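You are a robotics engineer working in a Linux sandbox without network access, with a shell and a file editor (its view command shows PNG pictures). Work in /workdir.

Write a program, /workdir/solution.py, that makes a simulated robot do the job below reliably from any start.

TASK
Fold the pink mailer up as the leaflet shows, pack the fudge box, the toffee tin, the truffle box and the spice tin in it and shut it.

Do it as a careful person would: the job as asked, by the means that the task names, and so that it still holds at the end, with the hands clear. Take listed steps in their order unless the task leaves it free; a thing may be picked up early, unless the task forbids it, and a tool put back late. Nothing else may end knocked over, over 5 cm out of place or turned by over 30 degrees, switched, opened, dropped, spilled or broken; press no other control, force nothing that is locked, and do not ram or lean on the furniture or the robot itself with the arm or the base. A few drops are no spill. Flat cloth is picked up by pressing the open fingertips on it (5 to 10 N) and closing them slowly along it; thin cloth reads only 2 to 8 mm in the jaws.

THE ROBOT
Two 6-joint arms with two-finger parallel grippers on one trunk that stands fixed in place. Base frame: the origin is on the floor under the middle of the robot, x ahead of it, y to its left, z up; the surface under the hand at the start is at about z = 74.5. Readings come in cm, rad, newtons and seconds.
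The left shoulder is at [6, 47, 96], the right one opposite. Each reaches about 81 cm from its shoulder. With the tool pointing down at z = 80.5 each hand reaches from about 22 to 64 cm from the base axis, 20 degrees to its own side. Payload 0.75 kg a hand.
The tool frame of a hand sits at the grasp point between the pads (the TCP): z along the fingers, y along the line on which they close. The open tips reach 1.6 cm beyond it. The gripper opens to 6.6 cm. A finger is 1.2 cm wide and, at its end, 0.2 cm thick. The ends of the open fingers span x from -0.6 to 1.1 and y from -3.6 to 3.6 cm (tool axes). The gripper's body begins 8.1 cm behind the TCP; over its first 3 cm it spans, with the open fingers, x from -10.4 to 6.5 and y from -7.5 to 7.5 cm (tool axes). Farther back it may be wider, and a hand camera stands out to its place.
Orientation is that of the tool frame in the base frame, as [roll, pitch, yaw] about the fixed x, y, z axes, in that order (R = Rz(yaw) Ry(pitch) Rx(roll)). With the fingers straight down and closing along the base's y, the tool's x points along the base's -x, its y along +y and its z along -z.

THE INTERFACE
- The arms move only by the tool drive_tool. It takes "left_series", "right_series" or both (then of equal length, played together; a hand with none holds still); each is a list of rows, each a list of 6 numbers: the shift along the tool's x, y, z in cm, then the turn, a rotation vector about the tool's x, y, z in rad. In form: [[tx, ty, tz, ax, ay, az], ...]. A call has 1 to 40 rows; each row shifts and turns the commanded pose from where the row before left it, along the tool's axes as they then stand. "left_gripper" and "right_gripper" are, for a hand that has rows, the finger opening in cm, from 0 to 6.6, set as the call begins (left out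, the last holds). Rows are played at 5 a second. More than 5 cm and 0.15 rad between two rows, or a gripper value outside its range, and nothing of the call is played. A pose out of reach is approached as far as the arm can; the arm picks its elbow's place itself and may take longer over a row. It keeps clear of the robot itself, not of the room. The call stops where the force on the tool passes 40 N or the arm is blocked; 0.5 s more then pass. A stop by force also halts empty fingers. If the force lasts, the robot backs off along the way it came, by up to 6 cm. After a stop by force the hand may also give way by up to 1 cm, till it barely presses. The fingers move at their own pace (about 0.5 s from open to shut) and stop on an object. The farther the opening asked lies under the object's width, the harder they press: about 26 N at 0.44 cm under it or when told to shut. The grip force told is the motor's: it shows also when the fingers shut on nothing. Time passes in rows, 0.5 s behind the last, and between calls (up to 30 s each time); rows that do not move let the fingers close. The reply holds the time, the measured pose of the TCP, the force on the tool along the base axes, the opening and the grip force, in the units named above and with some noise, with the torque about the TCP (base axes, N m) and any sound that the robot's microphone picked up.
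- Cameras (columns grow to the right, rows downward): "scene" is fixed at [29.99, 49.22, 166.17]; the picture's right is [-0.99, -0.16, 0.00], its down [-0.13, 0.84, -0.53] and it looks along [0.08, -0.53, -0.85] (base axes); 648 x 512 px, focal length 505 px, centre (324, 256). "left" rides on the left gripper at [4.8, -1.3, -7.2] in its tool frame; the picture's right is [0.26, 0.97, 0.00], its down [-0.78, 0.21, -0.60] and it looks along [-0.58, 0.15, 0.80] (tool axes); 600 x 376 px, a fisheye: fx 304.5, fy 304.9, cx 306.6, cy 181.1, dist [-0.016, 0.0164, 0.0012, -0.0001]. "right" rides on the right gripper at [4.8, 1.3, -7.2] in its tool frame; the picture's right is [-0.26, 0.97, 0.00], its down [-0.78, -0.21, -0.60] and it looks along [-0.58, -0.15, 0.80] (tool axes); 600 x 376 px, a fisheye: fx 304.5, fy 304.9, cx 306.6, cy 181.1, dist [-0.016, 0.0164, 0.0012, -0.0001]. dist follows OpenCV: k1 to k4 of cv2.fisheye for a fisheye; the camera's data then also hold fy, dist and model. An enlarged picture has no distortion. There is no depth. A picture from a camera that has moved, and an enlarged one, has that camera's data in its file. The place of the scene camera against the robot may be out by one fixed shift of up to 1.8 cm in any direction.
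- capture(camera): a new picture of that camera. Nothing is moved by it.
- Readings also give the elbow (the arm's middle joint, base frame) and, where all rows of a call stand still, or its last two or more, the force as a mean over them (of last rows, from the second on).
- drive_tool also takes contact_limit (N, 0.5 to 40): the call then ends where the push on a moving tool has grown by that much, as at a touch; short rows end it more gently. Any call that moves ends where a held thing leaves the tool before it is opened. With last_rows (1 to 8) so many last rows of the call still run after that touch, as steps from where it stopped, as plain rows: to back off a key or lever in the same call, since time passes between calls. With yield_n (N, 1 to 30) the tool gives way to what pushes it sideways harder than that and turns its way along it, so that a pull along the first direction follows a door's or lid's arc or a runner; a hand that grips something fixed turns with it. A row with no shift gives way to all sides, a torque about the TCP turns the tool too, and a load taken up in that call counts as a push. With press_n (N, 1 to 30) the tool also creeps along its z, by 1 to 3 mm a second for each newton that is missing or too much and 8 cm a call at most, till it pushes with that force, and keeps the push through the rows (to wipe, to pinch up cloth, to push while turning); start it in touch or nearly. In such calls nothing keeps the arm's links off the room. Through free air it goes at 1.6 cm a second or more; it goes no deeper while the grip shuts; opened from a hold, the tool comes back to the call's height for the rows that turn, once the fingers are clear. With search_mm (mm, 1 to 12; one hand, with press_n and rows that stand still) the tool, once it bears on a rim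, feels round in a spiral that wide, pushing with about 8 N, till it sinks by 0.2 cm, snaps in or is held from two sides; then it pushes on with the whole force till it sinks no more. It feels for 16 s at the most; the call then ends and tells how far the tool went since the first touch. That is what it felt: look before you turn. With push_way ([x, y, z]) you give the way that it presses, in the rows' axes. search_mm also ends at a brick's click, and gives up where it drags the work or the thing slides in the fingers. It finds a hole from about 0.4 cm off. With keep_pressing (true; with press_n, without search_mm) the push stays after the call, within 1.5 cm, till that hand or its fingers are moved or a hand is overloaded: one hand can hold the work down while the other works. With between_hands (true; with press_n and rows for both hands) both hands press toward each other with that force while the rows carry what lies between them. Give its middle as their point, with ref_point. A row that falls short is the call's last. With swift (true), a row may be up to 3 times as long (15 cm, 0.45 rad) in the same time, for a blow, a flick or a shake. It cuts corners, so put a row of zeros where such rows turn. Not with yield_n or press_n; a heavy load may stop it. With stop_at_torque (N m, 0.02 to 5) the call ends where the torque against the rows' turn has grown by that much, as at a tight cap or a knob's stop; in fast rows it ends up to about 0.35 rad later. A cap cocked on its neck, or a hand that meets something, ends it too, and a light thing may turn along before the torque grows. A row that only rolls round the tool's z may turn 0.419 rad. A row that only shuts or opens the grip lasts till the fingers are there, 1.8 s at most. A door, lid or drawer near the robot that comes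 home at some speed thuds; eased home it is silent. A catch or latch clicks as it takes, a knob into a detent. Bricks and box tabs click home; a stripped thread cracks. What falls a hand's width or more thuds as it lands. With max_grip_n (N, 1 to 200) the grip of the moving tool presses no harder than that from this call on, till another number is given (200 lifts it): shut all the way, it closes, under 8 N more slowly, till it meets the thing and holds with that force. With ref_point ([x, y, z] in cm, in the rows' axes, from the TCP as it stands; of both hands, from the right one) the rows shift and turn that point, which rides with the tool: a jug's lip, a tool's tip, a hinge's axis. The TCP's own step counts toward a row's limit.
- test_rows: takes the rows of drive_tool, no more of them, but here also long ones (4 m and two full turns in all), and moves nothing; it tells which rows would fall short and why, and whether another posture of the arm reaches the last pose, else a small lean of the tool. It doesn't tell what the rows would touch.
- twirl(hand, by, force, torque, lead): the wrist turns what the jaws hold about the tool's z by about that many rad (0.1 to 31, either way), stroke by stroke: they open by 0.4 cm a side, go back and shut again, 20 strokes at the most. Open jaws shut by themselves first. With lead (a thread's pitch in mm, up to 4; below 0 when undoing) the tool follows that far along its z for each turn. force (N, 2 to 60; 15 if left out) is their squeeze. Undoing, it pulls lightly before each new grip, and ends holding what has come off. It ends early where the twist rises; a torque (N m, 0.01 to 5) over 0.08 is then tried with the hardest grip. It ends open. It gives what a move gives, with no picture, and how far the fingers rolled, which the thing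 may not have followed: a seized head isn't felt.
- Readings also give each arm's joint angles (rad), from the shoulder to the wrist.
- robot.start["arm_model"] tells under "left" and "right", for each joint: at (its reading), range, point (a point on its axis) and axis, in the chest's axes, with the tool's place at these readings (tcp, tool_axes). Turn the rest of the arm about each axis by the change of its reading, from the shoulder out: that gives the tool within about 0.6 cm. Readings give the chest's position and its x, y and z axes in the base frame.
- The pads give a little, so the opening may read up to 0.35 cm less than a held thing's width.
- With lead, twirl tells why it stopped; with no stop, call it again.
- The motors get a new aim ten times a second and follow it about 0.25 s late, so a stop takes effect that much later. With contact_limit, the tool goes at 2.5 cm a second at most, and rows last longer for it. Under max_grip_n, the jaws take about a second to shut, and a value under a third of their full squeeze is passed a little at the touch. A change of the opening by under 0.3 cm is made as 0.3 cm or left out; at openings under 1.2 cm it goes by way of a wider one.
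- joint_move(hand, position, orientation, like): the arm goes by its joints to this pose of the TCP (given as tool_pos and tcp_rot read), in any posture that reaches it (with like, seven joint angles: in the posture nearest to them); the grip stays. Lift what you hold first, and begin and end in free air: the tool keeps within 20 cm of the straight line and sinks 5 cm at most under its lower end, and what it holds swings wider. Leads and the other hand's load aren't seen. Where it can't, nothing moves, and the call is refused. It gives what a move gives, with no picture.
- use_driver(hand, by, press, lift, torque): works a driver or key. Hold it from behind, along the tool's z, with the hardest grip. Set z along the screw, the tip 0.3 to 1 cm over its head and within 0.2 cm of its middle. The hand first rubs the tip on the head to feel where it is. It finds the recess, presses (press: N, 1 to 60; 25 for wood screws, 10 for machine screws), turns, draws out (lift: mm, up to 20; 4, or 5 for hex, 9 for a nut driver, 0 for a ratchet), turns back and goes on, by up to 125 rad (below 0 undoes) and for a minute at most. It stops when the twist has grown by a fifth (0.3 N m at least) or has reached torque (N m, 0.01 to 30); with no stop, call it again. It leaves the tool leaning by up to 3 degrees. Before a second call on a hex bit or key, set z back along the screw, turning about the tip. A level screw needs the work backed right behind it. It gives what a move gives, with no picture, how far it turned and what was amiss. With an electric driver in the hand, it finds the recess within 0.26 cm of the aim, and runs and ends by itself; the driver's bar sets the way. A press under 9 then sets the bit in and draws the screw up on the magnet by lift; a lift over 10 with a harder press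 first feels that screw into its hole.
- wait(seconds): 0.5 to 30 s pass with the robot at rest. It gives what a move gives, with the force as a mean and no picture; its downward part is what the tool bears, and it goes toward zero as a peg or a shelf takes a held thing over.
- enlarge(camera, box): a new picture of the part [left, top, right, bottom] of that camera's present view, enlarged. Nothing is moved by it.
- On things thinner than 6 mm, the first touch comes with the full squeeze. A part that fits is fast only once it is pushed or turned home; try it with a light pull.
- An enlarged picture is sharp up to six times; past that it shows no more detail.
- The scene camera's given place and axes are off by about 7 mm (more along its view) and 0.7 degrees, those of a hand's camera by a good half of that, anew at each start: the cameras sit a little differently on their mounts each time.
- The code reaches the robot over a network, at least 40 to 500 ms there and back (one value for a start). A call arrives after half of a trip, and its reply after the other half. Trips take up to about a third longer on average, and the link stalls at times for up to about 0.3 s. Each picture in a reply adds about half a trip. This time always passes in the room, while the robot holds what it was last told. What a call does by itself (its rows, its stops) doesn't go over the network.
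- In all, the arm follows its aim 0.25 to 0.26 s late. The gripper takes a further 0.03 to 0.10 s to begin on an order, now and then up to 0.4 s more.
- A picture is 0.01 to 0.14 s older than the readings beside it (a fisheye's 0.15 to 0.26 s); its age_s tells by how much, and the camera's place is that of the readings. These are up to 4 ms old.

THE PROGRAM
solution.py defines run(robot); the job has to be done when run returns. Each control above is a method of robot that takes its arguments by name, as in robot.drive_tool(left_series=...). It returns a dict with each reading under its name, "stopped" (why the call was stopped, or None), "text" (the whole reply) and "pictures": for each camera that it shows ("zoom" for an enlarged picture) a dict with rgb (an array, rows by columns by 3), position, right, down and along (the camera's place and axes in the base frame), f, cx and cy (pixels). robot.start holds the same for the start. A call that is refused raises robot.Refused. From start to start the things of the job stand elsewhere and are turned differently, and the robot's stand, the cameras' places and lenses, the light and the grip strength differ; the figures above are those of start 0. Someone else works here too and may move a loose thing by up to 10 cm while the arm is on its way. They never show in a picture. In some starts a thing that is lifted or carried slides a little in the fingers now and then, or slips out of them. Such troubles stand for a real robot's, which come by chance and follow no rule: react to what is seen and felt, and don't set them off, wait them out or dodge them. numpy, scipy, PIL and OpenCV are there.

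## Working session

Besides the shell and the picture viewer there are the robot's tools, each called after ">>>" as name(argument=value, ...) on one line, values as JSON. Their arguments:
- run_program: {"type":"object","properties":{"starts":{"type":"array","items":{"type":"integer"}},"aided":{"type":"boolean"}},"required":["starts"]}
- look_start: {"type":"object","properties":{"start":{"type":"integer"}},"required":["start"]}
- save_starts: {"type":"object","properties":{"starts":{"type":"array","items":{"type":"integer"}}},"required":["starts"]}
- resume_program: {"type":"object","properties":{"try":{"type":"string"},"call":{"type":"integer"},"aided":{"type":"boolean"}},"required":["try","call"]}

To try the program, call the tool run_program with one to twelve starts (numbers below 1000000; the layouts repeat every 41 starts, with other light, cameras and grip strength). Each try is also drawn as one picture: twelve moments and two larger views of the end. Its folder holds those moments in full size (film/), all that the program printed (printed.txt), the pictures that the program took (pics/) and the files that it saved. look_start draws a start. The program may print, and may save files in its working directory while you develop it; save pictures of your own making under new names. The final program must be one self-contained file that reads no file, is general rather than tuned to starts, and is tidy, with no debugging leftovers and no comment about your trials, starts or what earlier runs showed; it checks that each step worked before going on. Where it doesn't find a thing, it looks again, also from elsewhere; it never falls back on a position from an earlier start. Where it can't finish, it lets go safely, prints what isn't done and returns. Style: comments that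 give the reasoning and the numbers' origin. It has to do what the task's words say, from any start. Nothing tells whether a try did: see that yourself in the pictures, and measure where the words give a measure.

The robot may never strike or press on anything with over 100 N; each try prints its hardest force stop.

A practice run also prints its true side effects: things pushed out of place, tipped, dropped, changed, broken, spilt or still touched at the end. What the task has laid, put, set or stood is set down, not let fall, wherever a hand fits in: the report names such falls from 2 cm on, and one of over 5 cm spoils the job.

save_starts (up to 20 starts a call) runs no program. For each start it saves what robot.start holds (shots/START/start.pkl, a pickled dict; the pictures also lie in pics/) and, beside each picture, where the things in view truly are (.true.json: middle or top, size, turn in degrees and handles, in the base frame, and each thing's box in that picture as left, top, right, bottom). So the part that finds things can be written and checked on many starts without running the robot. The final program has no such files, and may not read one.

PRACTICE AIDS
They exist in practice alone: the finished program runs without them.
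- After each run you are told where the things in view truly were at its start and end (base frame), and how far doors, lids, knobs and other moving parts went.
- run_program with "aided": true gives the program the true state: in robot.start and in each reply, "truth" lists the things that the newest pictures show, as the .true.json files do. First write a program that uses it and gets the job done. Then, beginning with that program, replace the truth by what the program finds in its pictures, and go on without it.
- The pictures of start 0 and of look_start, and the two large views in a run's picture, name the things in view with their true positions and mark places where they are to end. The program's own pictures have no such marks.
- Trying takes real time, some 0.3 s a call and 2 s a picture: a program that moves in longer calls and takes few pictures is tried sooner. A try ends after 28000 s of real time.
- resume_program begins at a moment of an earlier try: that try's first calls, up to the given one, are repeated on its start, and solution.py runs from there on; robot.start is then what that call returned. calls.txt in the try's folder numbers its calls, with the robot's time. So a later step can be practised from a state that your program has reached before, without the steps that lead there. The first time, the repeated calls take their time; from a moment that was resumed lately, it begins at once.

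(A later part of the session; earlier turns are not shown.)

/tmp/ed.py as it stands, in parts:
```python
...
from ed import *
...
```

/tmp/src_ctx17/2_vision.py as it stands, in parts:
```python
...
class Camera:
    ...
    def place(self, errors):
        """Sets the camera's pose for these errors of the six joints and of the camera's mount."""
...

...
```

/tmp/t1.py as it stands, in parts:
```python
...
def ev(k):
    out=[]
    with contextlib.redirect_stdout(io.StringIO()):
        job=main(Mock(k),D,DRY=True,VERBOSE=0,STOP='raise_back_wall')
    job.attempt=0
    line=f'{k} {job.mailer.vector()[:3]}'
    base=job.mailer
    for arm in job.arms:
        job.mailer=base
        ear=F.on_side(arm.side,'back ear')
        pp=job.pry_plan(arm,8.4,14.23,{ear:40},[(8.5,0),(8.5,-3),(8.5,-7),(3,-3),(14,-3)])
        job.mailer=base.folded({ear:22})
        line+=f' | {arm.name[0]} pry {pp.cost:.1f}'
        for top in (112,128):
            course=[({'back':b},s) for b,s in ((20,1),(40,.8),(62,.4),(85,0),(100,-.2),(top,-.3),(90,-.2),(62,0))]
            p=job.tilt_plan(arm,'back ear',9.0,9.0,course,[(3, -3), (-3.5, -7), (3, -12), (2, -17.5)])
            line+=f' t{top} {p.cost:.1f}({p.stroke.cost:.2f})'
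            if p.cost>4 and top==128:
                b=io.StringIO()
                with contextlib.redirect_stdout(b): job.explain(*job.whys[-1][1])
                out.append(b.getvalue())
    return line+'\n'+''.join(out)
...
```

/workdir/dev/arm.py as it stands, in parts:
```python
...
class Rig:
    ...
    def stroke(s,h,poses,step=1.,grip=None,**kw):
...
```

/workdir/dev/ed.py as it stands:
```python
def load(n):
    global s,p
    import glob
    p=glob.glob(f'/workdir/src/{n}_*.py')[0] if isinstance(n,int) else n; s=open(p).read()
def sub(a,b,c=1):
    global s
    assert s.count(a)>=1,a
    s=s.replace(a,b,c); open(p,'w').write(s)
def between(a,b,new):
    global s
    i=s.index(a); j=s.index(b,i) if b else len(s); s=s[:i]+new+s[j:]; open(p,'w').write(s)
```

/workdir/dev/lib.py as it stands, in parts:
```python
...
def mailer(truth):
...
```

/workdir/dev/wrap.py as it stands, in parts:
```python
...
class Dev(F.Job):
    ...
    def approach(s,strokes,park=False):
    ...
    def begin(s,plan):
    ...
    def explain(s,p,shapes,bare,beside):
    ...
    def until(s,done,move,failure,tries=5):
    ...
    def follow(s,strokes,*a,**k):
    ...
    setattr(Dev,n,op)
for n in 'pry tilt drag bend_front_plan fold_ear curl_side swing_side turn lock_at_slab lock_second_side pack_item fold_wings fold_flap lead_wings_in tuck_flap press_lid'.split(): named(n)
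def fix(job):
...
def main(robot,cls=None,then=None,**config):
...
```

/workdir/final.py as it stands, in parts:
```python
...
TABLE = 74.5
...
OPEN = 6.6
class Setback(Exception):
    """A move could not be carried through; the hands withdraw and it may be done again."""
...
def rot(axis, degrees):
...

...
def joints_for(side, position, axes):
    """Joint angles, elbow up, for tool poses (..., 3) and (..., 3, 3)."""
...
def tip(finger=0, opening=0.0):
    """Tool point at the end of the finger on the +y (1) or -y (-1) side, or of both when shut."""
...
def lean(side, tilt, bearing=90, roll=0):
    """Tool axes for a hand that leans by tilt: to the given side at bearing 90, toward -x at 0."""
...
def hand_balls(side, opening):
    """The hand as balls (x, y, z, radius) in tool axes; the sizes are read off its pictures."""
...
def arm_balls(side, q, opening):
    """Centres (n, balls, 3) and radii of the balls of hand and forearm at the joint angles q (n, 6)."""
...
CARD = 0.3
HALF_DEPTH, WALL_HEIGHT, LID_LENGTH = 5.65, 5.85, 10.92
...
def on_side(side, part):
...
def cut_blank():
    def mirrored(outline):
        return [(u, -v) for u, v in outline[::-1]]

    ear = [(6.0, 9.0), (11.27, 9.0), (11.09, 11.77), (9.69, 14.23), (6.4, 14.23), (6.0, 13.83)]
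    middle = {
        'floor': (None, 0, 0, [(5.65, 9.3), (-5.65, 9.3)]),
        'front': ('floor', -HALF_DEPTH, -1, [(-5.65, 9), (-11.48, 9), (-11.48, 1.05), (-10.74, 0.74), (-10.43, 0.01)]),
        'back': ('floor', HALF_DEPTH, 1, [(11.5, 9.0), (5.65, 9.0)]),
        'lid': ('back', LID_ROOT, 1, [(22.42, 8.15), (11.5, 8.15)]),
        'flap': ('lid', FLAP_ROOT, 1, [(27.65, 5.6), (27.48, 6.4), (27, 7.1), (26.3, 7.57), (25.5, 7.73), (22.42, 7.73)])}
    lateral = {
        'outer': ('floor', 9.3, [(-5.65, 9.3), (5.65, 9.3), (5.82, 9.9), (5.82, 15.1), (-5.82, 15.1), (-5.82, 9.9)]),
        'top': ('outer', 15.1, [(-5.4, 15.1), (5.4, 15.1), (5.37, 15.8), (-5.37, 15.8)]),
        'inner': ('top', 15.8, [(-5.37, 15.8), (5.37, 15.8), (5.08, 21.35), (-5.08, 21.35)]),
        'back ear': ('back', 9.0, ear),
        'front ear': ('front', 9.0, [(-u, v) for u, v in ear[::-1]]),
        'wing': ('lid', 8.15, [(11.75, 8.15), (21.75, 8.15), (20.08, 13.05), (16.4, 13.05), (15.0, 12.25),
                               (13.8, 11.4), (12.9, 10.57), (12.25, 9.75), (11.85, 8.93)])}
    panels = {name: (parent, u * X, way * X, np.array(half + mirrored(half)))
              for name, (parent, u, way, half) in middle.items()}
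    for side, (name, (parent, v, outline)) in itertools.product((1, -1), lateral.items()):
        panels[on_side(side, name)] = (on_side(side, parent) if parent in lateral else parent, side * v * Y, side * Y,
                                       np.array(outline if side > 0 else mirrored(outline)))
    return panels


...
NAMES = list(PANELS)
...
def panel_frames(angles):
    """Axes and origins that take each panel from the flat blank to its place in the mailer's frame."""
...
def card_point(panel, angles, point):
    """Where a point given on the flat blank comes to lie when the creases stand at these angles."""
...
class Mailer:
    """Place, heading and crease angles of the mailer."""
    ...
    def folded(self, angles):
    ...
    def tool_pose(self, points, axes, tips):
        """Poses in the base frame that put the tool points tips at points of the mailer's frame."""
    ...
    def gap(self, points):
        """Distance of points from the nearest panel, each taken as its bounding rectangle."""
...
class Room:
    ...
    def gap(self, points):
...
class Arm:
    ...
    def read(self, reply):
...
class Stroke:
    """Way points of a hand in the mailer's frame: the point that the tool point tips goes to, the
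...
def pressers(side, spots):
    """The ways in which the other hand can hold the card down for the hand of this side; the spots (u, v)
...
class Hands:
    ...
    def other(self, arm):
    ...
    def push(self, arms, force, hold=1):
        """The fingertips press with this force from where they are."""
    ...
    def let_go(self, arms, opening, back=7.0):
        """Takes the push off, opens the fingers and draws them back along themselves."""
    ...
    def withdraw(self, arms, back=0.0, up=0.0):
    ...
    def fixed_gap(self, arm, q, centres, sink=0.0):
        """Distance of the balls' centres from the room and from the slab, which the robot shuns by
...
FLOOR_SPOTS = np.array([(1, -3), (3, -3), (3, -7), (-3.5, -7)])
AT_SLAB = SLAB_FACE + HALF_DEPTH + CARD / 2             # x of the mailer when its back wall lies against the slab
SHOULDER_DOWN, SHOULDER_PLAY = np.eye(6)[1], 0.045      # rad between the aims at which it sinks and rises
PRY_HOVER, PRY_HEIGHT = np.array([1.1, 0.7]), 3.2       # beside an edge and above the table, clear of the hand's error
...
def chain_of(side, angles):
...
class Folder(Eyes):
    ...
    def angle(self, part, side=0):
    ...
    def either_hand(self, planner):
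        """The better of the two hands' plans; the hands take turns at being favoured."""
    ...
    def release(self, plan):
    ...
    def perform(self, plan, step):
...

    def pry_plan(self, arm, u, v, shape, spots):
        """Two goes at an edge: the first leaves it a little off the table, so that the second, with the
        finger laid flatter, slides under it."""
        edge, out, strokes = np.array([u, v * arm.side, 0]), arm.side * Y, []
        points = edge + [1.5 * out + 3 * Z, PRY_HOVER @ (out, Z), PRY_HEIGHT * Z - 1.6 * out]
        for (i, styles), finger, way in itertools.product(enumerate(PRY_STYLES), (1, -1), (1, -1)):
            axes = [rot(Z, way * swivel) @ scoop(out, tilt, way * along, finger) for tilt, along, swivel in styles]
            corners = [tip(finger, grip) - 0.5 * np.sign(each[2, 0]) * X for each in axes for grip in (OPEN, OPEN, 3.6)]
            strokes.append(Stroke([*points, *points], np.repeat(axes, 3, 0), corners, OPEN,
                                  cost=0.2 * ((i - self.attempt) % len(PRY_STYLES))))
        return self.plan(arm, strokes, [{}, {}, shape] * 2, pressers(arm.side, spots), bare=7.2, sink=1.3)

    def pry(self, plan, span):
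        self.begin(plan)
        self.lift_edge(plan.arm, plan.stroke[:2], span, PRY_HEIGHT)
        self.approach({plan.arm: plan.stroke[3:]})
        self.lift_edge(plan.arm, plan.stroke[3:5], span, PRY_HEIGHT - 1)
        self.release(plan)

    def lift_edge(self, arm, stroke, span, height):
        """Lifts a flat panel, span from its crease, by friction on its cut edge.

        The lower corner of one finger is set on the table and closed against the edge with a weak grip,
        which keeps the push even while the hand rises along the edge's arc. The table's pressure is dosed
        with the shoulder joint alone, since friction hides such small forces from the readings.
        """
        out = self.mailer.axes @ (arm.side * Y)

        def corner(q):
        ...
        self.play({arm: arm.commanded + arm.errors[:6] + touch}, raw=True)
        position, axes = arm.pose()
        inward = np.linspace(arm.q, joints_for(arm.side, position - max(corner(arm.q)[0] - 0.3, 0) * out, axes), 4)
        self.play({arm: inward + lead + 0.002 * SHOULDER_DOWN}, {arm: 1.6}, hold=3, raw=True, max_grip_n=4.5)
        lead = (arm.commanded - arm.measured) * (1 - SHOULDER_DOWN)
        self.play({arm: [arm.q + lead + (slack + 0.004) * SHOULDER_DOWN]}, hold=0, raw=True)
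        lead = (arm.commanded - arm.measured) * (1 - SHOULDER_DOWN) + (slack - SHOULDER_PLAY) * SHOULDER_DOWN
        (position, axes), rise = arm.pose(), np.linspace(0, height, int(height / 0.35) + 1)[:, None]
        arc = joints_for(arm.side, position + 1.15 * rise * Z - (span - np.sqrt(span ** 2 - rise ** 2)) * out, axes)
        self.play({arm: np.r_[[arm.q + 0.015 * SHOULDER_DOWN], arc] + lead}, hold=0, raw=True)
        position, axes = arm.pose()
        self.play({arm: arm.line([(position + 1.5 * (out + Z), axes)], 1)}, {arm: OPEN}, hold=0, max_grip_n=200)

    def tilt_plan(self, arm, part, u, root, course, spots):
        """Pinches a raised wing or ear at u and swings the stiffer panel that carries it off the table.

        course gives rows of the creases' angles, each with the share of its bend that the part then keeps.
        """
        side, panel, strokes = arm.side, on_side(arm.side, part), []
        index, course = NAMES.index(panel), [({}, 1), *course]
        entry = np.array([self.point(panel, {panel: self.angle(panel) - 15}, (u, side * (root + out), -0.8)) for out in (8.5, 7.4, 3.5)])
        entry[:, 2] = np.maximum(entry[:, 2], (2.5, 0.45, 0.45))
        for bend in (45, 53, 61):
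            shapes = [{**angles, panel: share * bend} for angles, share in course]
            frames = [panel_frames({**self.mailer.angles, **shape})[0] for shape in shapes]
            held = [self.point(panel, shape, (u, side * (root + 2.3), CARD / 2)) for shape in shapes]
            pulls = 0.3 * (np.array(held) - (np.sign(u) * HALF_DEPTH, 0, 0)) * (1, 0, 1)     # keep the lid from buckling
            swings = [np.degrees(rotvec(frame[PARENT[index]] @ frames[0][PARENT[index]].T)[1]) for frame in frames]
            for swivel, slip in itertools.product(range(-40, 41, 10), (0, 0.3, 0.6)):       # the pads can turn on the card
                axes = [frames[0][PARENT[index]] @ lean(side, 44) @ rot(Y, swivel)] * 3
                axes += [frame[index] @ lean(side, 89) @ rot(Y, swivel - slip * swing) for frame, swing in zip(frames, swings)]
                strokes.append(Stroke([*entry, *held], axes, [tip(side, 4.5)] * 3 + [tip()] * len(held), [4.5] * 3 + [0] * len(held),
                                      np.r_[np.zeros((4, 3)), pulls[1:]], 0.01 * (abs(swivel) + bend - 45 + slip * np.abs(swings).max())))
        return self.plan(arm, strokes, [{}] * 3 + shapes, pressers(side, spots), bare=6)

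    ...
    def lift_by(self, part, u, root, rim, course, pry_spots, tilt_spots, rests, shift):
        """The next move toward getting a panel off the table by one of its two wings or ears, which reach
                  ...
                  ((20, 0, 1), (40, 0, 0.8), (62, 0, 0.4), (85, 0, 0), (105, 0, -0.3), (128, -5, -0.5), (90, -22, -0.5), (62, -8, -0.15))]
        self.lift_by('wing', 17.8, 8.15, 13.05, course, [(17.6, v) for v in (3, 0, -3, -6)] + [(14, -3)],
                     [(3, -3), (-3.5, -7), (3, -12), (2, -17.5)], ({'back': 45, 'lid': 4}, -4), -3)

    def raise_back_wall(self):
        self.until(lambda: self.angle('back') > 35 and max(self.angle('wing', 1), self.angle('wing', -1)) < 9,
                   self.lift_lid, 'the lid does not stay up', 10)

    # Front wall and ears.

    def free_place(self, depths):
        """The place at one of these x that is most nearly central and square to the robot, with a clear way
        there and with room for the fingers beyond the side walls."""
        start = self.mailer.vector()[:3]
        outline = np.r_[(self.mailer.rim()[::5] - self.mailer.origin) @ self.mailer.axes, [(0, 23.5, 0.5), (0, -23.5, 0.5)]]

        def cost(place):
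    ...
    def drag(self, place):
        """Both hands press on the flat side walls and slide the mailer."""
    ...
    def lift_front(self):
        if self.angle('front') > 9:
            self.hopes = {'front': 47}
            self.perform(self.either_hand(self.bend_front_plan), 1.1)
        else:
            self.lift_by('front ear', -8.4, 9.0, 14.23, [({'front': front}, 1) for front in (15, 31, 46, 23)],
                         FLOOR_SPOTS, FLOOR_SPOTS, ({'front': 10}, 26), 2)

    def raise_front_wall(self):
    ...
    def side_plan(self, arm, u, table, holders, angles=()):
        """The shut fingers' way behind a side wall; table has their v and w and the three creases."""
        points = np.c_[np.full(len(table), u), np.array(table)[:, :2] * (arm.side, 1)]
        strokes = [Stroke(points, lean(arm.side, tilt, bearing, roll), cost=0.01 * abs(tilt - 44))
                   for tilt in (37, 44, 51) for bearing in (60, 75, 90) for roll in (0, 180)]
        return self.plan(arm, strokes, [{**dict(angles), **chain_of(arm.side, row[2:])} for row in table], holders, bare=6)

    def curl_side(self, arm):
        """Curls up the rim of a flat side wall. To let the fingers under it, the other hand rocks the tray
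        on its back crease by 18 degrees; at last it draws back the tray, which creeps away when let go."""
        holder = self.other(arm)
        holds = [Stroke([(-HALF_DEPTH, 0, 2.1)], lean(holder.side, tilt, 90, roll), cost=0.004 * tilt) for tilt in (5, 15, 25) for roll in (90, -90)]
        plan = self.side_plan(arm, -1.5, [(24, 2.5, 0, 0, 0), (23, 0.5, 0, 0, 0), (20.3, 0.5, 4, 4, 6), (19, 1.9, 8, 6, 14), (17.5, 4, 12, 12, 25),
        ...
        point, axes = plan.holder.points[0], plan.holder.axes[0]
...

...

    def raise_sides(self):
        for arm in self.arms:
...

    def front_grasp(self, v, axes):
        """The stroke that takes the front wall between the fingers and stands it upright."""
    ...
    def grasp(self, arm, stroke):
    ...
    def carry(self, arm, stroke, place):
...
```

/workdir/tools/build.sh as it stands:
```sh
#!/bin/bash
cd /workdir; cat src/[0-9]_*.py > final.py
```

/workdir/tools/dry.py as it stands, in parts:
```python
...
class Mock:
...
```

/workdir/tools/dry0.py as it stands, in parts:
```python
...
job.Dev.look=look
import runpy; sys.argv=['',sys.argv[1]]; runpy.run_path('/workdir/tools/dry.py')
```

```bash
cd /workdir; cat > /tmp/t2.py <<'EOF'
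import sys,os; sys.argv=sys.argv[:1]
exec(open('/workdir/tools/dry.py').read())
import io,contextlib
from final import *
def ev(k,arms,top,share):
    with contextlib.redirect_stdout(io.StringIO()):
        job=main(Mock(k),D,DRY=True,VERBOSE=0,STOP='raise_back_wall')
    for arm in [job.arms[i] for i in arms]:
        side=arm.side; panel=on_side(side,'back ear'); index=NAMES.index(panel)
        for sw in (20,30,40,50,60,70):
            shape={'back':top,panel:share}
            fr=panel_frames(shape)[0]; held=card_point(panel,shape,(9,side*11.3,.15))
            ax=fr[index]@lean(side,89)@rot(Y,sw)
            q=joints_for(side,*job.mailer.tool_pose(held,ax,tip()))
            c,r=arm_balls(side,q[None],0); own=np.r_[hand_balls(side,0)[:,:3],np.full((6,3),99)]
            card=job.mailer.folded(shape).gap(c)[0]+9*(np.linalg.norm(own-tip(),axis=1)<6)-r
            tab=c[0,:,2]-TABLE+9*(np.abs(own[:,2])<6)-r
            print(k,arm.name,top,share,sw,np.round(q,2).tolist(),f'card {card.min():.1f}/{card.argmin()} table {tab.min():.1f}/{tab.argmin()} slab {(job.fixed_gap(arm,q[None],c)[0]-r).min():.1f}')
ev(5,[0,1],125,-14); ev(5,[0],125,0); ev(5,[0],125,-28); ev(14,[0],125,-14)
EOF
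tools/py /tmp/t2.py
```

```text
5 left 125 -14 20 [-0.52, 0.76, 1.95, -1.84, 0.99, -2.94] card 1.0/42 table 1.2/42 slab 5.2
5 left 125 -14 30 [-0.59, 0.66, 2.02, -1.94, 0.79, -2.93] card 2.3/8 table 2.7/42 slab 6.1
5 left 125 -14 40 [-0.67, 0.58, 2.06, -2.05, 0.57, -2.91] card 1.1/38 table 4.2/31 slab 6.7
5 left 125 -14 50 [-0.76, 0.53, 2.07, -2.2, 0.33, -2.86] card 0.2/19 table 5.1/31 slab 7.8
5 left 125 -14 60 [-0.86, 0.51, 2.04, -2.68, 0.1, -2.47] card -0.6/39 table 5.8/31 slab 8.6
5 left 125 -14 70 [-0.95, 0.51, 1.98, 1.29, 0.17, -0.22] card -2.1/39 table 6.3/31 slab 7.9
5 right 125 -14 20 [0.43, 0.69, 2.16, 1.95, 1.03, 2.78] card 1.0/42 table 1.2/42 slab 5.3
5 right 125 -14 30 [0.51, 0.59, 2.23, 2.09, 0.84, 2.76] card 2.3/20 table 2.7/42 slab 5.9
5 right 125 -14 40 [0.61, 0.51, 2.26, 2.26, 0.62, 2.71] card 1.1/39 table 4.2/37 slab 7.0
5 right 125 -14 50 [0.72, 0.45, 2.27, 2.51, 0.4, 2.58] card 0.2/7 table 5.1/37 slab 7.5
5 right 125 -14 60 [0.82, 0.42, 2.23, 3.14, 0.2, 2.06] card -0.6/38 table 5.8/37 slab 6.9
5 right 125 -14 70 [0.92, 0.43, 2.16, -1.74, 0.21, 0.75] card -2.1/38 table 6.3/37 slab 6.4
5 left 125 0 20 [-0.57, 0.81, 2.08, -2.23, 1.13, -2.71] card -0.7/42 table -0.7/42 slab 2.9
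5 left 125 0 30 [-0.64, 0.71, 2.15, -2.38, 0.94, -2.68] card 0.7/42 table 0.9/42 slab 4.7
5 left 125 0 40 [-0.73, 0.62, 2.18, -2.56, 0.72, -2.63] card 1.1/39 table 2.4/42 slab 5.4
5 left 125 0 50 [-0.82, 0.56, 2.17, -2.81, 0.49, -2.49] card 0.8/7 table 3.7/31 slab 6.8
5 left 125 0 60 [-0.91, 0.52, 2.12, 2.96, 0.29, -2.08] card -0.6/38 table 4.6/31 slab 7.1
5 left 125 0 70 [-0.98, 0.52, 2.03, 1.89, 0.25, -1.08] card -1.7/38 table 5.4/31 slab 6.7
5 left 125 -28 20 [-0.52, 0.75, 1.78, -1.44, 0.97, 3.04] card 2.6/8 table 3.0/42 slab 5.3
5 left 125 -28 30 [-0.58, 0.66, 1.86, -1.45, 0.76, 3.01] card 2.3/8 table 4.5/42 slab 6.6
5 left 125 -28 40 [-0.65, 0.58, 1.92, -1.43, 0.55, 2.94] card 1.5/38 table 5.9/31 slab 8.1
5 left 125 -28 50 [-0.74, 0.53, 1.94, -1.31, 0.33, 2.75] card 0.3/19 table 6.7/31 slab 9.7
5 left 125 -28 60 [-0.83, 0.51, 1.94, -0.67, 0.16, 2.04] card -1.0/19 table 7.2/31 slab 10.5
5 left 125 -28 70 [-0.93, 0.52, 1.9, 0.56, 0.23, 0.75] card -2.2/39 table 7.5/31 slab 9.3
14 left 125 -14 20 [-0.61, 0.66, 2.3, -2.06, 1.07, -2.66] card 1.0/42 table 1.2/42 slab 3.2
14 left 125 -14 30 [-0.7, 0.55, 2.37, -2.23, 0.87, -2.63] card 2.3/8 table 2.7/42 slab 2.1
14 left 125 -14 40 [-0.81, 0.46, 2.39, -2.44, 0.66, -2.57] card 1.1/38 table 4.2/31 slab 1.0
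14 left 125 -14 50 [-0.93, 0.4, 2.39, -2.75, 0.44, -2.41] card 0.2/19 table 5.1/31 slab 0.1
14 left 125 -14 60 [-1.05, 0.37, 2.34, 2.89, 0.26, -1.9] card -0.6/39 table 5.8/31 slab -0.4
14 left 125 -14 70 [-1.15, 0.38, 2.26, 1.81, 0.27, -0.92] card -2.1/39 table 6.3/31 slab -0.4
```

```bash
cd /workdir; cat > /tmp/t3.py <<'EOF'
import sys,os; sys.argv=sys.argv[:1]
exec(open('/workdir/tools/dry.py').read())
import io,contextlib
from final import *
def ev(k,i,course,sw0,slip,bend=45):
    with contextlib.redirect_stdout(io.StringIO()):
        job=main(Mock(k),D,DRY=True,VERBOSE=0,STOP='raise_back_wall')
    arm=job.arms[i]
    side=arm.side; panel=on_side(side,'back ear'); index=NAMES.index(panel); print(k,arm.name,sw0,slip)
    for top,share in course:
            sw=sw0+slip*top
            shape={'back':top,panel:share*bend}
            fr=panel_frames(shape)[0]; held=card_point(panel,shape,(9,side*11.3,.15))
            ax=fr[index]@lean(side,89)@rot(Y,sw)
            q=joints_for(side,*job.mailer.tool_pose(held,ax,tip()))
            c,r=arm_balls(side,q[None],0); own=np.r_[hand_balls(side,0)[:,:3],np.full((6,3),99)]
            card=job.mailer.folded(shape).gap(c)[0]+9*(np.linalg.norm(own-tip(),axis=1)<6)-r
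            tab=c[0,:,2]-TABLE+9*(np.abs(own[:,2])<6)-r
            print('  ',top,share,np.round(q,2).tolist(),f'card {card.min():.1f}/{card.argmin()} table {tab.min():.1f}/{tab.argmin()} slab {(job.fixed_gap(arm,q[None],c)[0]-r).min():.1f}')
C=((0,1),(20,1),(40,.8),(62,.4),(85,0),(105,-.2),(128,-.3),(90,-.2),(62,0))
ev(5,0,C,30,0); ev(5,0,C,10,.3)
EOF
tools/py /tmp/t3.py
```

```text
5 left 30 0
   0 1 [-0.51, 1.1, 0.98, -0.88, 1.43, 0.07] card 2.3/8 table 1.8/30 slab 7.0
   20 1 [-0.56, 0.84, 1.38, -0.86, 1.04, 0.33] card 2.3/8 table 4.8/30 slab 11.7
   40 0.8 [-0.58, 0.7, 1.68, -1.15, 0.75, 0.92] card 2.3/8 table 5.1/37 slab 10.7
   62 0.4 [-0.54, 0.7, 1.83, -1.56, 0.8, 1.79] card 2.3/8 table 4.5/37 slab 7.3
   85 0 [-0.51, 0.74, 1.84, -1.61, 0.91, 2.37] card 2.3/42 table 2.5/42 slab 5.8
   105 -0.2 [-0.54, 0.7, 1.9, -1.69, 0.86, 2.81] card 2.2/42 table 2.4/42 slab 6.0
   128 -0.3 [-0.6, 0.66, 2.05, -2.03, 0.79, -2.82] card 2.3/31 table 2.6/31 slab 5.9
   90 -0.2 [-0.49, 0.77, 1.75, -1.47, 0.98, 2.41] card 2.3/42 table 2.4/42 slab 6.6
   62 0 [-0.46, 0.87, 1.59, -1.37, 1.12, 1.82] card 2.3/8 table 2.7/42 slab 6.6
5 left 10 0.3
   0 1 [-0.54, 0.84, 1.47, -1.03, 0.93, 0.28] card 2.7/7 table 2.9/30 slab 9.4
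   20 1 [-0.58, 0.71, 1.65, -1.11, 0.72, 0.57] card 2.6/7 table 4.6/37 slab 9.5
   40 0.8 [-0.58, 0.66, 1.81, -1.46, 0.65, 1.21] card 2.5/8 table 4.5/37 slab 9.3
   62 0.4 [-0.54, 0.7, 1.84, -1.61, 0.81, 1.84] card 2.4/8 table 4.3/42 slab 7.2
   85 0 [-0.53, 0.7, 1.82, -1.49, 0.83, 2.24] card 1.7/39 table 3.6/42 slab 6.4
   105 -0.2 [-0.61, 0.61, 1.91, -1.55, 0.63, 2.61] card 0.9/38 table 4.5/42 slab 7.1
   128 -0.3 [-0.77, 0.54, 2.1, -2.39, 0.39, -2.65] card 0.5/19 table 4.4/31 slab 7.4
   90 -0.2 [-0.53, 0.72, 1.74, -1.35, 0.88, 2.27] card 1.4/38 table 3.7/42 slab 7.2
   62 0 [-0.45, 0.88, 1.6, -1.4, 1.13, 1.85] card 2.3/42 table 2.4/42 slab 6.5
```

```bash
cd /workdir; python3 - <<'EOF'
import re
s=open('/tmp/t1.py').read()
s=s.replace("for top in (112,128):","for top in (118,124):").replace("((20,1),(40,.8),(62,.4),(85,0),(100,-.2),(top,-.3),(90,-.2),(62,0))","((20,1),(40,.8),(62,.4),(85,-.1),(105,-.45),(top,-.6),(90,-.1),(62,.5))").replace("p.cost>4 and top==128","p.cost>3 and top==124")
open('/tmp/t1.py','w').write(s)
EOF
tools/py /tmp/t1.py
```

```text
0 [33.8 -8.  -1. ] | l pry 0.4 t118 1.2(0.35) t124 1.2(0.37) | r pry 0.4 t118 1.3(0.61) t124 1.5(0.63)
1 [ 23.6  -9.5 -18. ] | l pry 0.5 t118 2.2(0.35) t124 2.3(0.37) | r pry 0.4 t118 6.3(0.91) t124 6.8(1.10)
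    ? right card -2.6@10/40 fixed 0.0@9/7 joint 2.6@10/5 other 17.1@9/0 hold [ 2.  17.5  0.3] [0.4]
2 [28.4 -8.3  2. ] | l pry 0.3 t118 1.3(0.35) t124 1.6(0.38) | r pry 0.3 t118 1.4(0.61) t124 2.1(0.73)
3 [ 35.2   2.4 -15. ] | l pry 0.3 t118 1.2(0.35) t124 1.3(0.45) | r pry 0.3 t118 1.3(0.53) t124 1.6(0.56)
4 [30.1 -4.8 10. ] | l pry 0.3 t118 1.4(0.53) t124 1.7(0.56) | r pry 0.3 t118 1.2(0.46) t124 1.5(0.63)
5 [33.4 -2.4 -3. ] | l pry 0.3 t118 1.2(0.45) t124 1.3(0.55) | r pry 0.3 t118 1.2(0.46) t124 1.4(0.63)
6 [34.4 -4.7 -8. ] | l pry 0.4 t118 1.2(0.35) t124 1.2(0.37) | r pry 0.4 t118 1.3(0.53) t124 1.4(0.63)
7 [ 27.9 -13.7   5. ] | l pry 0.3 t118 1.1(0.30) t124 1.5(0.37) | r pry 0.4 t118 1.8(0.61) t124 7.3(1.12)
    ? right card -2.8@9/44 fixed 0.6@9/39 joint 4.6@8/5 other 14.5@9/0 hold [ 2.  17.5  0.3] [0.4]
8 [30.1 -9.  -1. ] | l pry 0.3 t118 1.2(0.35) t124 1.3(0.38) | r pry 0.4 t118 1.4(0.61) t124 2.1(0.73)
9 [ 34.6 -11.1 -12. ] | l pry 0.4 t118 1.3(0.35) t124 1.3(0.37) | r pry 0.5 t118 1.4(0.61) t124 2.4(0.73)
10 [26.9 -6.7  1. ] | l pry 0.3 t118 1.3(0.45) t124 1.6(0.45) | r pry 0.3 t118 1.4(0.61) t124 2.3(0.73)
11 [29.  -7.1  8. ] | l pry 0.3 t118 1.3(0.38) t124 1.6(0.56) | r pry 0.3 t118 1.4(0.61) t124 1.7(0.63)
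12 [26.  0.  1.] | l pry 0.3 t118 1.4(0.53) t124 1.5(0.63) | r pry 0.3 t118 1.4(0.46) t124 1.8(0.63)
13 [29.4  2.1 -9. ] | l pry 0.3 t118 1.3(0.38) t124 1.4(0.63) | r pry 0.3 t118 1.7(0.53) t124 1.9(0.56)
14 [23.6  0.1 -4. ] | l pry 0.3 t118 1.6(0.53) t124 1.7(0.63) | r pry 0.3 t118 1.7(0.53) t124 6.7(1.10)
    ? right card -2.6@10/40 fixed 0.1@9/30 joint 5.0@10/5 other 16.4@9/0 hold [ 2.  17.5  0.3] [0.5]
15 [23.7 -2.7  3. ] | l pry 0.3 t118 1.4(0.53) t124 2.0(0.56) | r pry 0.3 t118 1.5(0.61) t124 2.0(0.63)
16 [31.5  1.5 -1. ] | l pry 0.3 t118 1.2(0.46) t124 1.4(0.63) | r pry 0.4 t118 1.4(0.43) t124 1.6(0.55)
17 [29.1  5.5  0. ] | l pry 0.3 t118 1.6(0.61) t124 2.0(0.63) | r pry 0.3 t118 1.2(0.38) t124 1.5(0.45)
18 [29.4 -7.3 14. ] | l pry 0.3 t118 1.6(0.48) t124 4.5(0.93) | r pry 0.3 t118 1.3(0.46) t124 1.7(0.63)
    ? left card -2.0@8/39 fixed 2.3@9/24 joint 3.3@3/2 other 18.6@9/0 hold [  2.  -17.5   0.3] [0.4]
19 [23.  6. -4.] | l pry 0.3 t118 1.7(0.61) t124 2.6(0.73) | r pry 0.3 t118 1.5(0.53) t124 1.8(0.56)
```

```bash
cd /workdir; cat > /tmp/e.py <<'EOF'
from ed import *
load(6)
between("    def tilt_plan(self","    # Front wall and ears.",'''    def tilt_plan(self, arm, wall, course, spots):
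        """Pinches a raised ear and swings the stiffer wall that carries it off the table.

        course gives rows of the wall's angle and the share of its first bend that the ear then keeps.
        """
        side, ear, u, strokes = arm.side, on_side(arm.side, wall + ' ear'), EAR_GRIP[wall], []
        course = [(self.angle(wall), 1)] + [(max(swing, self.angle(wall)), share) for swing, share in course]
        entry = np.array([self.point(ear, {ear: self.angle(ear) - 15}, (u, side * v, -0.8)) for v in (17.5, 16.4, 12.5)])
        entry[:, 2] = np.maximum(entry[:, 2], (2.5, 0.45, 0.45))
        level = panel_frames(self.mailer.angles)[0][NAMES.index(wall)]
        for bend in (45, 53, 61):
            shapes = [{wall: swing, ear: share * bend} for swing, share in course]
            frames = [panel_frames(shape)[0][NAMES.index(ear)] for shape in shapes]
            held = [self.point(ear, shape, (u, side * 11.3, CARD / 2)) for shape in shapes]
            swings = np.sign(u) * (np.array(course)[:, 0] - course[0][0])
            for swivel, slip in itertools.product(range(-40, 41, 10), (0, 0.15, 0.3, 0.6)):     # the pads can turn on the card
                axes = [level @ lean(side, 44) @ rot(Y, swivel)] * 3
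                axes += [frame @ lean(side, 89) @ rot(Y, swivel + slip * swing) for frame, swing in zip(frames, swings)]
                strokes.append(Stroke([*entry, *held], axes, [tip(side, 4.5)] * 3 + [tip()] * len(held), [4.5] * 3 + [0] * len(held),
                                      cost=0.01 * (abs(swivel) + bend - 45 + slip * np.abs(swings).max())))
        return self.plan(arm, strokes, [{}] * 3 + shapes, pressers(side, spots), bare=6)

    def tilt(self, plan):
        self.begin(plan)
        self.follow({plan.arm: plan.stroke[:4]}, 0.8, hold=2)
        if plan.arm.opening < 0.08:
            raise Setback('the card is not between the fingers')
        self.follow({plan.arm: plan.stroke[3:]})
        self.let_go([plan.arm], 3.5, back=6)
        self.release(plan)

    def lift_by_ear(self, wall, course, spots, rest):
        """The next move toward getting the front or back wall off the table by one of its ears; it then stays
        at the angle rest. Where the hands have no room or reach, the mailer is first slid toward its working place."""
        u = np.sign(EAR_GRIP[wall]) * 8.4

        def is_raised(arm):
            return self.point(on_side(arm.side, wall + ' ear'), {}, (u, 14.23 * arm.side, 0))[2] > 0.7

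        def planner(arm):
            tilting = self.tilt_plan(arm, wall, course, spots)
            if is_raised(arm):
                return tilting._replace(cost=tilting.cost - 0.1 * self.angle(wall + ' ear', arm.side))
            prying = self.pry_plan(arm, u, on_side(arm.side, wall + ' ear'))
            return prying._replace(cost=prying.cost + tilting.cost + 1)

        plan = self.either_hand(planner)
        if plan.cost > 12:
            self.drag(self.free_place([self.mailer.origin[0] - np.sign(u) * 2.5]))
        elif is_raised(plan.arm):
            self.hopes = {wall: rest, on_side(plan.arm.side, wall + ' ear'): 15}
            self.tilt(plan)
        else:
            self.hopes = {on_side(plan.arm.side, wall + ' ear'): 22}
            self.pry(plan)

    def raise_back_wall(self):
        """On the way over the ear is bent outward, or it would stand on the floor and stop the wall."""
        course = [(20, 1), (40, 0.8), (62, 0.4), (85, -0.1), (105, -0.45), (124, -0.6), (90, -0.1), (62, 0.5)]
        self.until(lambda: self.angle('back') > 38, lambda: self.lift_by_ear('back', course, [(3, -3), (-3.5, -7), (3, -12), (2, -17.5)], 48),
                   'the back wall does not stay up', 10)

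''')
sub('''            self.lift_by('front ear', -8.4, 9.0, 14.23, [({'front': front}, 1) for front in (15, 31, 46, 23)],
                         FLOOR_SPOTS, FLOOR_SPOTS, ({'front': 10}, 26), 2)
''','''            self.lift_by_ear('front', [(15, 1), (31, 0.7), (48, 0.15), (25, 0.4)], FLOOR_SPOTS, 11)
''')
sub("def pry_plan(self, arm, u, v, shape, spots):","def pry_plan(self, arm, u, ear):")
sub("Two goes at an edge:","Two goes at an ear's edge:")
sub("np.array([u, v * arm.side, 0]), arm.side * Y, []","np.array([u, 14.23 * arm.side, 0]), arm.side * Y, []")
sub("[{}, {}, shape] * 2, pressers(arm.side, spots), bare=7.2","[{}, {}, {ear: 40}] * 2, pressers(arm.side, FLOOR_SPOTS), bare=7.2")
sub("def pry(self, plan, span):","def pry(self, plan):")
sub("plan.stroke[:2], span, PRY_HEIGHT","plan.stroke[:2], PRY_HEIGHT")
sub("plan.stroke[3:5], span, PRY_HEIGHT","plan.stroke[3:5], PRY_HEIGHT")
sub("def lift_edge(self, arm, stroke, span, height):","def lift_edge(self, arm, stroke, height):")
sub("Lifts a flat panel, span from its crease, by friction","Lifts a flat ear by friction")
sub("(span - np.sqrt(span ** 2 - rise ** 2))","(EAR_SPAN - np.sqrt(EAR_SPAN ** 2 - rise ** 2))")
sub("AT_SLAB = ","EAR_SPAN, EAR_GRIP = 5.23, {'front': -8.4, 'back': 9.0}  # from its crease to its rim; u at which it is pinched\nAT_SLAB = ")
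between("    def curl_side(self","    def raise_sides(self",'''    def start_side(self, arm):
        """Bends a flat side wall up a first time. To let the fingers under it, the other hand rocks the tray on its
        back crease by 18 degrees. It then lets the front wall lean, whose ear would else pin the side wall down,
        and at last draws back the tray, which creeps away when let go."""
        holder, slant = self.other(arm), rot(Y, -15)
        point, foot = 2.1 * Z, -HALF_DEPTH * X
        holds = [Stroke([foot + slant @ point], slant @ lean(holder.side, tilt, 90, roll), cost=0.004 * tilt)
                 for tilt in (5, 15, 25) for roll in (90, -90)]
        arc = [(20.3, 0.5, 4), (19.7, 2.9, 18), (18.7, 5.5, 32), (17, 7.8, 46), (14.7, 9.5, 60), (18.5, 7, 38), (24, 6, 25)]
        plan = self.side_plan(arm, -1.5, [(24, 2.5, 0), (23, 0.5, 0), *arc], holds, {'front': 75})
        upright = slant.T @ plan.holder.axes[0]
        rock = Stroke(foot + [point, point + (0.1, 0, 1.8), point + (0.55, 0, 3.5), slant @ point], [upright] * 3 + [slant @ upright])
        self.hopes = {'front': 49, on_side(arm.side, 'outer'): 25}
        self.grasp(holder, self.front_grasp(0, upright))
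        self.approach({arm: plan.stroke})
        self.follow({holder: rock[:3]})
        self.follow({arm: plan.stroke[:3]}, 0.8)
        self.follow({holder: rock[2:]}, 0.8, hold=0)
        self.push([holder], -7 * Z, hold=0)
        self.follow({arm: plan.stroke[2:]}, 1)
        self.withdraw([arm], back=4)
        self.carry(holder, plan.holder, self.place - 1.2 * X)
        self.let_go([holder], OPEN)

    def swing_side(self, arm):
        """Bends a side wall in over the floor, pushing below its inner creases. It has to stay steep: once front
        and back wall stand, the ears pin a flat wall down, whereas a steep one pushes them in."""
        now = self.angle('outer', arm.side)
        arc = [(15.1, 1.35, 20), (13.9, 2.8, 33), (12.1, 4.15, 58), (9.3, 4.85, 92), (6.4, 3.8, 128), (10, 4.5, 85), (13.5, 4, 53), (20, 5, 53)]
        table = [(v, w, max(outer, now)) for v, w, outer in [(23.5, 2.5, 0), (19, 0.7, 0), (16.3, 0.5, 0), *arc]]
        self.hopes = {on_side(arm.side, 'outer'): 55}
        self.perform(self.side_plan(arm, 0, table, pressers(arm.side, [(0, -3), (0, -6), (-3, -3), (3, -3)])), 1.1)

    def lift_side(self, arm):
        if self.angle('outer', arm.side) < 9:
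            self.start_side(arm)
        else:
            self.swing_side(arm)

''')
sub('''table has their v and w and the three creases."""''','''table has their v and w and the wall's angle."""''')
sub("[{**dict(angles), **chain_of(arm.side, row[2:])} for row in table]","[{**dict(angles), on_side(arm.side, 'outer'): row[2]} for row in table]")
load('/workdir/dev/wrap.py')
sub("curl_side","start_side")
EOF
tools/py /tmp/e.py; tools/build.sh; grep -n "wing" src/2_vision.py src/5_look.py | head; (STOP=lock_sides tools/py tools/dry.py 0 7 15 > /tmp/d1.txt &  STOP=lock_sides tools/py tools/dry.py 1 9 19 > /tmp/d2.txt; wait); cat /tmp/d1.txt /tmp/d2.txt | cut -c1-260
```

```text
== 0
pry 0 l1.2 l0.5 r1.2 r0.7: tilt 1 l1.2 r1.2 r0.7: drag 0: pry 0 l0.4 l0.2 r0.4 r0.2: tilt 1 l0.4 r0.4 r0.2: bend_front_plan 2 l0.7 r0.7: fold_ear 0 l0.5: fold_ear 0 l0.4: fold_ear 0 r0.5: fold_ear 0 r0.5: curl_side 0 l0.7: swing_side 1 l0.8: curl_side 0 r0.7: 
 cpu 21
== 7
pry 0 l1.5 l0.7 r1.4 r0.7: tilt 1 l1.5 l0.5 r1.4: drag 0: pry 0 l0.4 l0.2 r0.5 r0.3: tilt 1 l0.4 r0.5 r0.3: bend_front_plan 2 l0.8 r0.8: fold_ear 0 l0.5: fold_ear 0 l0.4: fold_ear 0 r0.6: fold_ear 0 r0.6: curl_side 0 l0.7: swing_side 1 l0.8: curl_side 0 r1.1: 
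 cpu 21
== 15
pry 0 l1.7 l0.4 r1.5 r0.5: tilt 1 l1.7 l0.5 r1.5: drag 0: pry 0 l0.4 l0.2 r0.6 r0.4: tilt 1 l0.4 r0.6 r0.4: bend_front_plan 2 l0.8 r0.8: fold_ear 0 l0.5: fold_ear 0 l0.4: fold_ear 0 r0.6: fold_ear 0 r0.6: curl_side 0 l0.7: swing_side 1 l0.8: curl_side 0 r1.0: 
 cpu 22
== 1
pry 0 l2.5 l0.4 r22047.5 r0.8:     ? left card 3.2@5/19 fixed 2.1@1/39 joint 0.5@10/2 other 21.4@2/0 hold [  2.  -17.5   0.3] [1.7]
tilt 1 l2.6 r22047.4 r0.8: drag 0: pry 0 l0.4 l0.2 r0.5 r0.3: tilt 1 l0.4 r0.5 r0.3: bend_front_plan 2 l0.7 r0.7: fold_ear 0 l0.5: fold_ear 0 l0.4: fold_ear 0 r0.6: fold_ear 0 r0.6: curl_side 0 l1.2: swing_side 1 l1.0: curl_side 0 r1.1: swing_side 1 r1.0: END 
 cpu 22
== 9
pry 0 l30.2 l24.9 r1.3 r1.5: tilt 1 l30.2 l25.0 r1.3: drag 0: pry 0 l0.4 l0.2 r0.5 r0.3: tilt 1 l0.4 r0.5 r0.3: bend_front_plan 2 l0.8 r0.8: fold_ear 0 l0.5: fold_ear 0 l0.4: fold_ear 0 r0.6: fold_ear 0 r0.6: curl_side 0 l1.2: swing_side 1 l0.9: curl_side 0 r0
 cpu 22
== 19
pry 0 l1.5 l0.5 r2.0 r0.4: tilt 1 l1.5 r2.0 r0.6: drag 0: pry 0 l0.5 l0.3 r0.4 r0.2: tilt 1 l0.5 l0.3 r0.4: bend_front_plan 2 l0.7 r0.7: fold_ear 0 l0.6: fold_ear 0 l0.6: fold_ear 0 r0.5: fold_ear 0 r0.4: curl_side 0 l0.8: swing_side 1 l0.9: curl_side 0 r0.8: 
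 cpu 22Traceback (most recent call last):
  File "/tmp/e.py", line 1, in <module>
    from ed import *
  File "/tmp/ed.py", line 3, in <module>
    load(1)
    ^^^^
NameError: name 'load' is not defined. Did you mean: 'float'?
```

```bash
cd /workdir; head -5 /tmp/ed.py; diff -r src /tmp/src_ctx17 && echo same; mkdir -p /tmp/w; mv /tmp/e.py /tmp/w/e.py; tools/py /tmp/w/e.py; tools/build.sh;  (STOP=lock_sides tools/py tools/dry.py 0 7 15 > /tmp/d1.txt &  STOP=lock_sides tools/py tools/dry.py 1 9 19 > /tmp/d2.txt; wait); cat /tmp/d1.txt /tmp/d2.txt | cut -c1-360
```

```text
import sys; sys.path.insert(0,'/workdir/dev')
from ed import *
load(1)
sub('''        outer, top, inner = (self.angles[on_side(side, part)] for part in CHAIN)
        return outer > 80 and top + inner > 160
same
== 0
pry 0 l1.2 l0.3 r1.5 r0.3: tilt 1 l1.2 r1.5 r0.3: drag 0: pry 0 l1.6 l0.2 r1.6 r0.2: tilt 1 l1.6 r1.6 r0.2: bend_front_plan 2 l0.7 r0.7: fold_ear 0 l0.5: fold_ear 0 l0.4: fold_ear 0 r0.6: fold_ear 0 r0.5: start_side 0 l0.9: swing_side 1 l1.3: start_side 0 r1.2: swing_side 1 r1.3: END 132 366.8
 cpu 22
== 7
pry 0 l1.2 l0.2 r7.3 r0.3: tilt 1 l1.2 r7.3 r0.4: drag 0: pry 0 l3.7 l0.2 r1.5 r0.3: tilt 1 l3.7 l0.3 r1.5: bend_front_plan 2 l0.8 r0.7: fold_ear 0 l0.6: fold_ear 0 l0.9: fold_ear 0 r0.5: fold_ear 0 r0.4: start_side 0 l0.9: swing_side 1 l1.4: start_side 0 r1.2: swing_side 1 r1.3: END 133 357.4
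 cpu 23
== 15
pry 0 l1.9 l0.3 r2.0 r0.3: tilt 1 l1.9 r2.0 r0.4: drag 0: pry 0 l1.6 l0.2 r1.7 r0.4: tilt 1 l1.6 r1.7 r0.4: bend_front_plan 2 l0.8 r0.9: fold_ear 0 l0.5: fold_ear 0 l0.4: fold_ear 0 r0.6: fold_ear 0 r0.6: start_side 0 l0.9: swing_side 1 l1.3: start_side 0 r1.5: swing_side 1 r1.5: END 133 374.6
 cpu 23
== 1
pry 0 l2.3 l0.5 r6.8 r0.4: tilt 1 l2.3 r6.8 r0.4: drag 0: pry 0 l1.7 l0.2 r1.7 r0.3: tilt 1 l1.7 l0.2 r1.7: bend_front_plan 2 l0.7 r0.7: fold_ear 0 l0.5: fold_ear 0 l0.5: fold_ear 0 r0.6: fold_ear 0 r0.5: start_side 0 l1.4: swing_side 1 l1.6: start_side 0 r1.6: swing_side 1 r1.5: END 132 363.6
 cpu 22
== 9
pry 0 l1.3 l0.3 r2.4 r0.3: tilt 1 l1.3 r2.4 r0.3: drag 0: pry 0 l1.6 l0.2 r1.7 r0.3: tilt 1 l1.6 r1.7 r0.3: bend_front_plan 2 l0.8 r0.8: fold_ear 0 l0.5: fold_ear 0 l0.4: fold_ear 0 r0.6: fold_ear 0 r0.6: start_side 0 l1.4: swing_side 1 l1.4: start_side 0 r1.3: swing_side 1 r1.5: END 132 364.2
 cpu 23
== 19
pry 0 l2.6 l0.3 r1.6 r0.3: tilt 1 l2.6 l0.4 r1.6: drag 0: pry 0 l1.7 l0.3 r1.6 r0.2: tilt 1 l1.7 l0.3 r1.6: bend_front_plan 2 l0.8 r0.7: fold_ear 0 l0.6: fold_ear 0 l0.6: fold_ear 0 r0.5: fold_ear 0 r0.4: start_side 0 l1.0: swing_side 1 l1.4: start_side 0 r1.3: swing_side 1 r1.4: END 132 363.2
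 cpu 21
```

```bash
cd /workdir; cat > /tmp/w/t4.py <<'EOF'
import sys,os; sys.argv=sys.argv[:1]
exec(open('/workdir/tools/dry.py').read())
import io,contextlib
from final import *
with contextlib.redirect_stdout(io.StringIO()):
    job=main(Mock(0),D,DRY=True,VERBOSE=0,STOP='raise_back_wall')
job.attempt=0
for arm in job.arms:
  job.mailer=Mailer(36.5,0,0,{'back':48,on_side(arm.side,'front ear'):22})
  for C in ([(15, 1), (31, 0.7), (48, 0.15), (25, 0.4)],[(15, 1), (31, 0.7), (48, 0.15), (28, 0.7)],[(15, 1), (31, 0.8), (48, 0.5),(62,.1), (40, 0.4)],[(15, 1), (31, 0.8), (48, 0.5),(70,0),(85,-.3), (50, 0.2)],[(20, 1), (40, 0.8), (62, 0.4), (85, -0.1), (105, -0.3), (120, -0.45), (90, -0.1), (62, 0.5)]):
    p=job.tilt_plan(arm,'front',C,FLOOR_SPOTS); print(arm.name,round(p.cost,2),round(p.stroke.cost,2),end=' '); job.explain(*job.whys[-1][1])
EOF
tools/py /tmp/w/t4.py
```

```text
left 1.63 0.45     ? left card 2.1@6/9 fixed 2.0@6/37 joint 2.9@3/5 other 8.4@4/0 hold [ 1.  -3.   0.3] [0.2]
left 1.27 0.39     ? left card 1.8@5/21 fixed 0.5@6/37 joint 2.6@6/4 other 11.7@2/0 hold [ 1.  -3.   0.3] [0.2]
left 1.06 0.37     ? left card 1.9@6/21 fixed 1.5@7/37 joint 5.3@3/5 other 11.0@2/0 hold [ 1.  -3.   0.3] [0.2]
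left 1.46 0.67     ? left card 2.0@8/8 fixed 1.4@7/37 joint 2.6@8/5 other 8.4@4/0 hold [ 1.  -3.   0.3] [0.2]
left 1.15 0.72     ? left card 1.8@11/20 fixed 3.6@7/30 joint 3.4@7/5 other 5.7@9/0 hold [ 1.  -3.   0.3] [0.2]
right 1.63 0.45     ? right card 2.1@6/21 fixed 2.0@6/31 joint 2.9@3/5 other 8.4@4/0 hold [1.  3.  0.3] [0.2]
right 1.27 0.39     ? right card 1.8@5/9 fixed 0.5@6/31 joint 2.6@6/4 other 11.7@2/0 hold [1.  3.  0.3] [0.2]
right 1.06 0.37     ? right card 1.9@6/9 fixed 1.5@7/31 joint 5.3@3/5 other 11.0@2/0 hold [1.  3.  0.3] [0.2]
right 1.46 0.67     ? right card 2.0@8/20 fixed 1.4@7/31 joint 2.6@8/5 other 8.4@4/0 hold [1.  3.  0.3] [0.2]
right 1.15 0.72     ? right card 1.8@11/8 fixed 3.6@7/24 joint 3.4@7/5 other 5.7@9/0 hold [1.  3.  0.3] [0.2]
```

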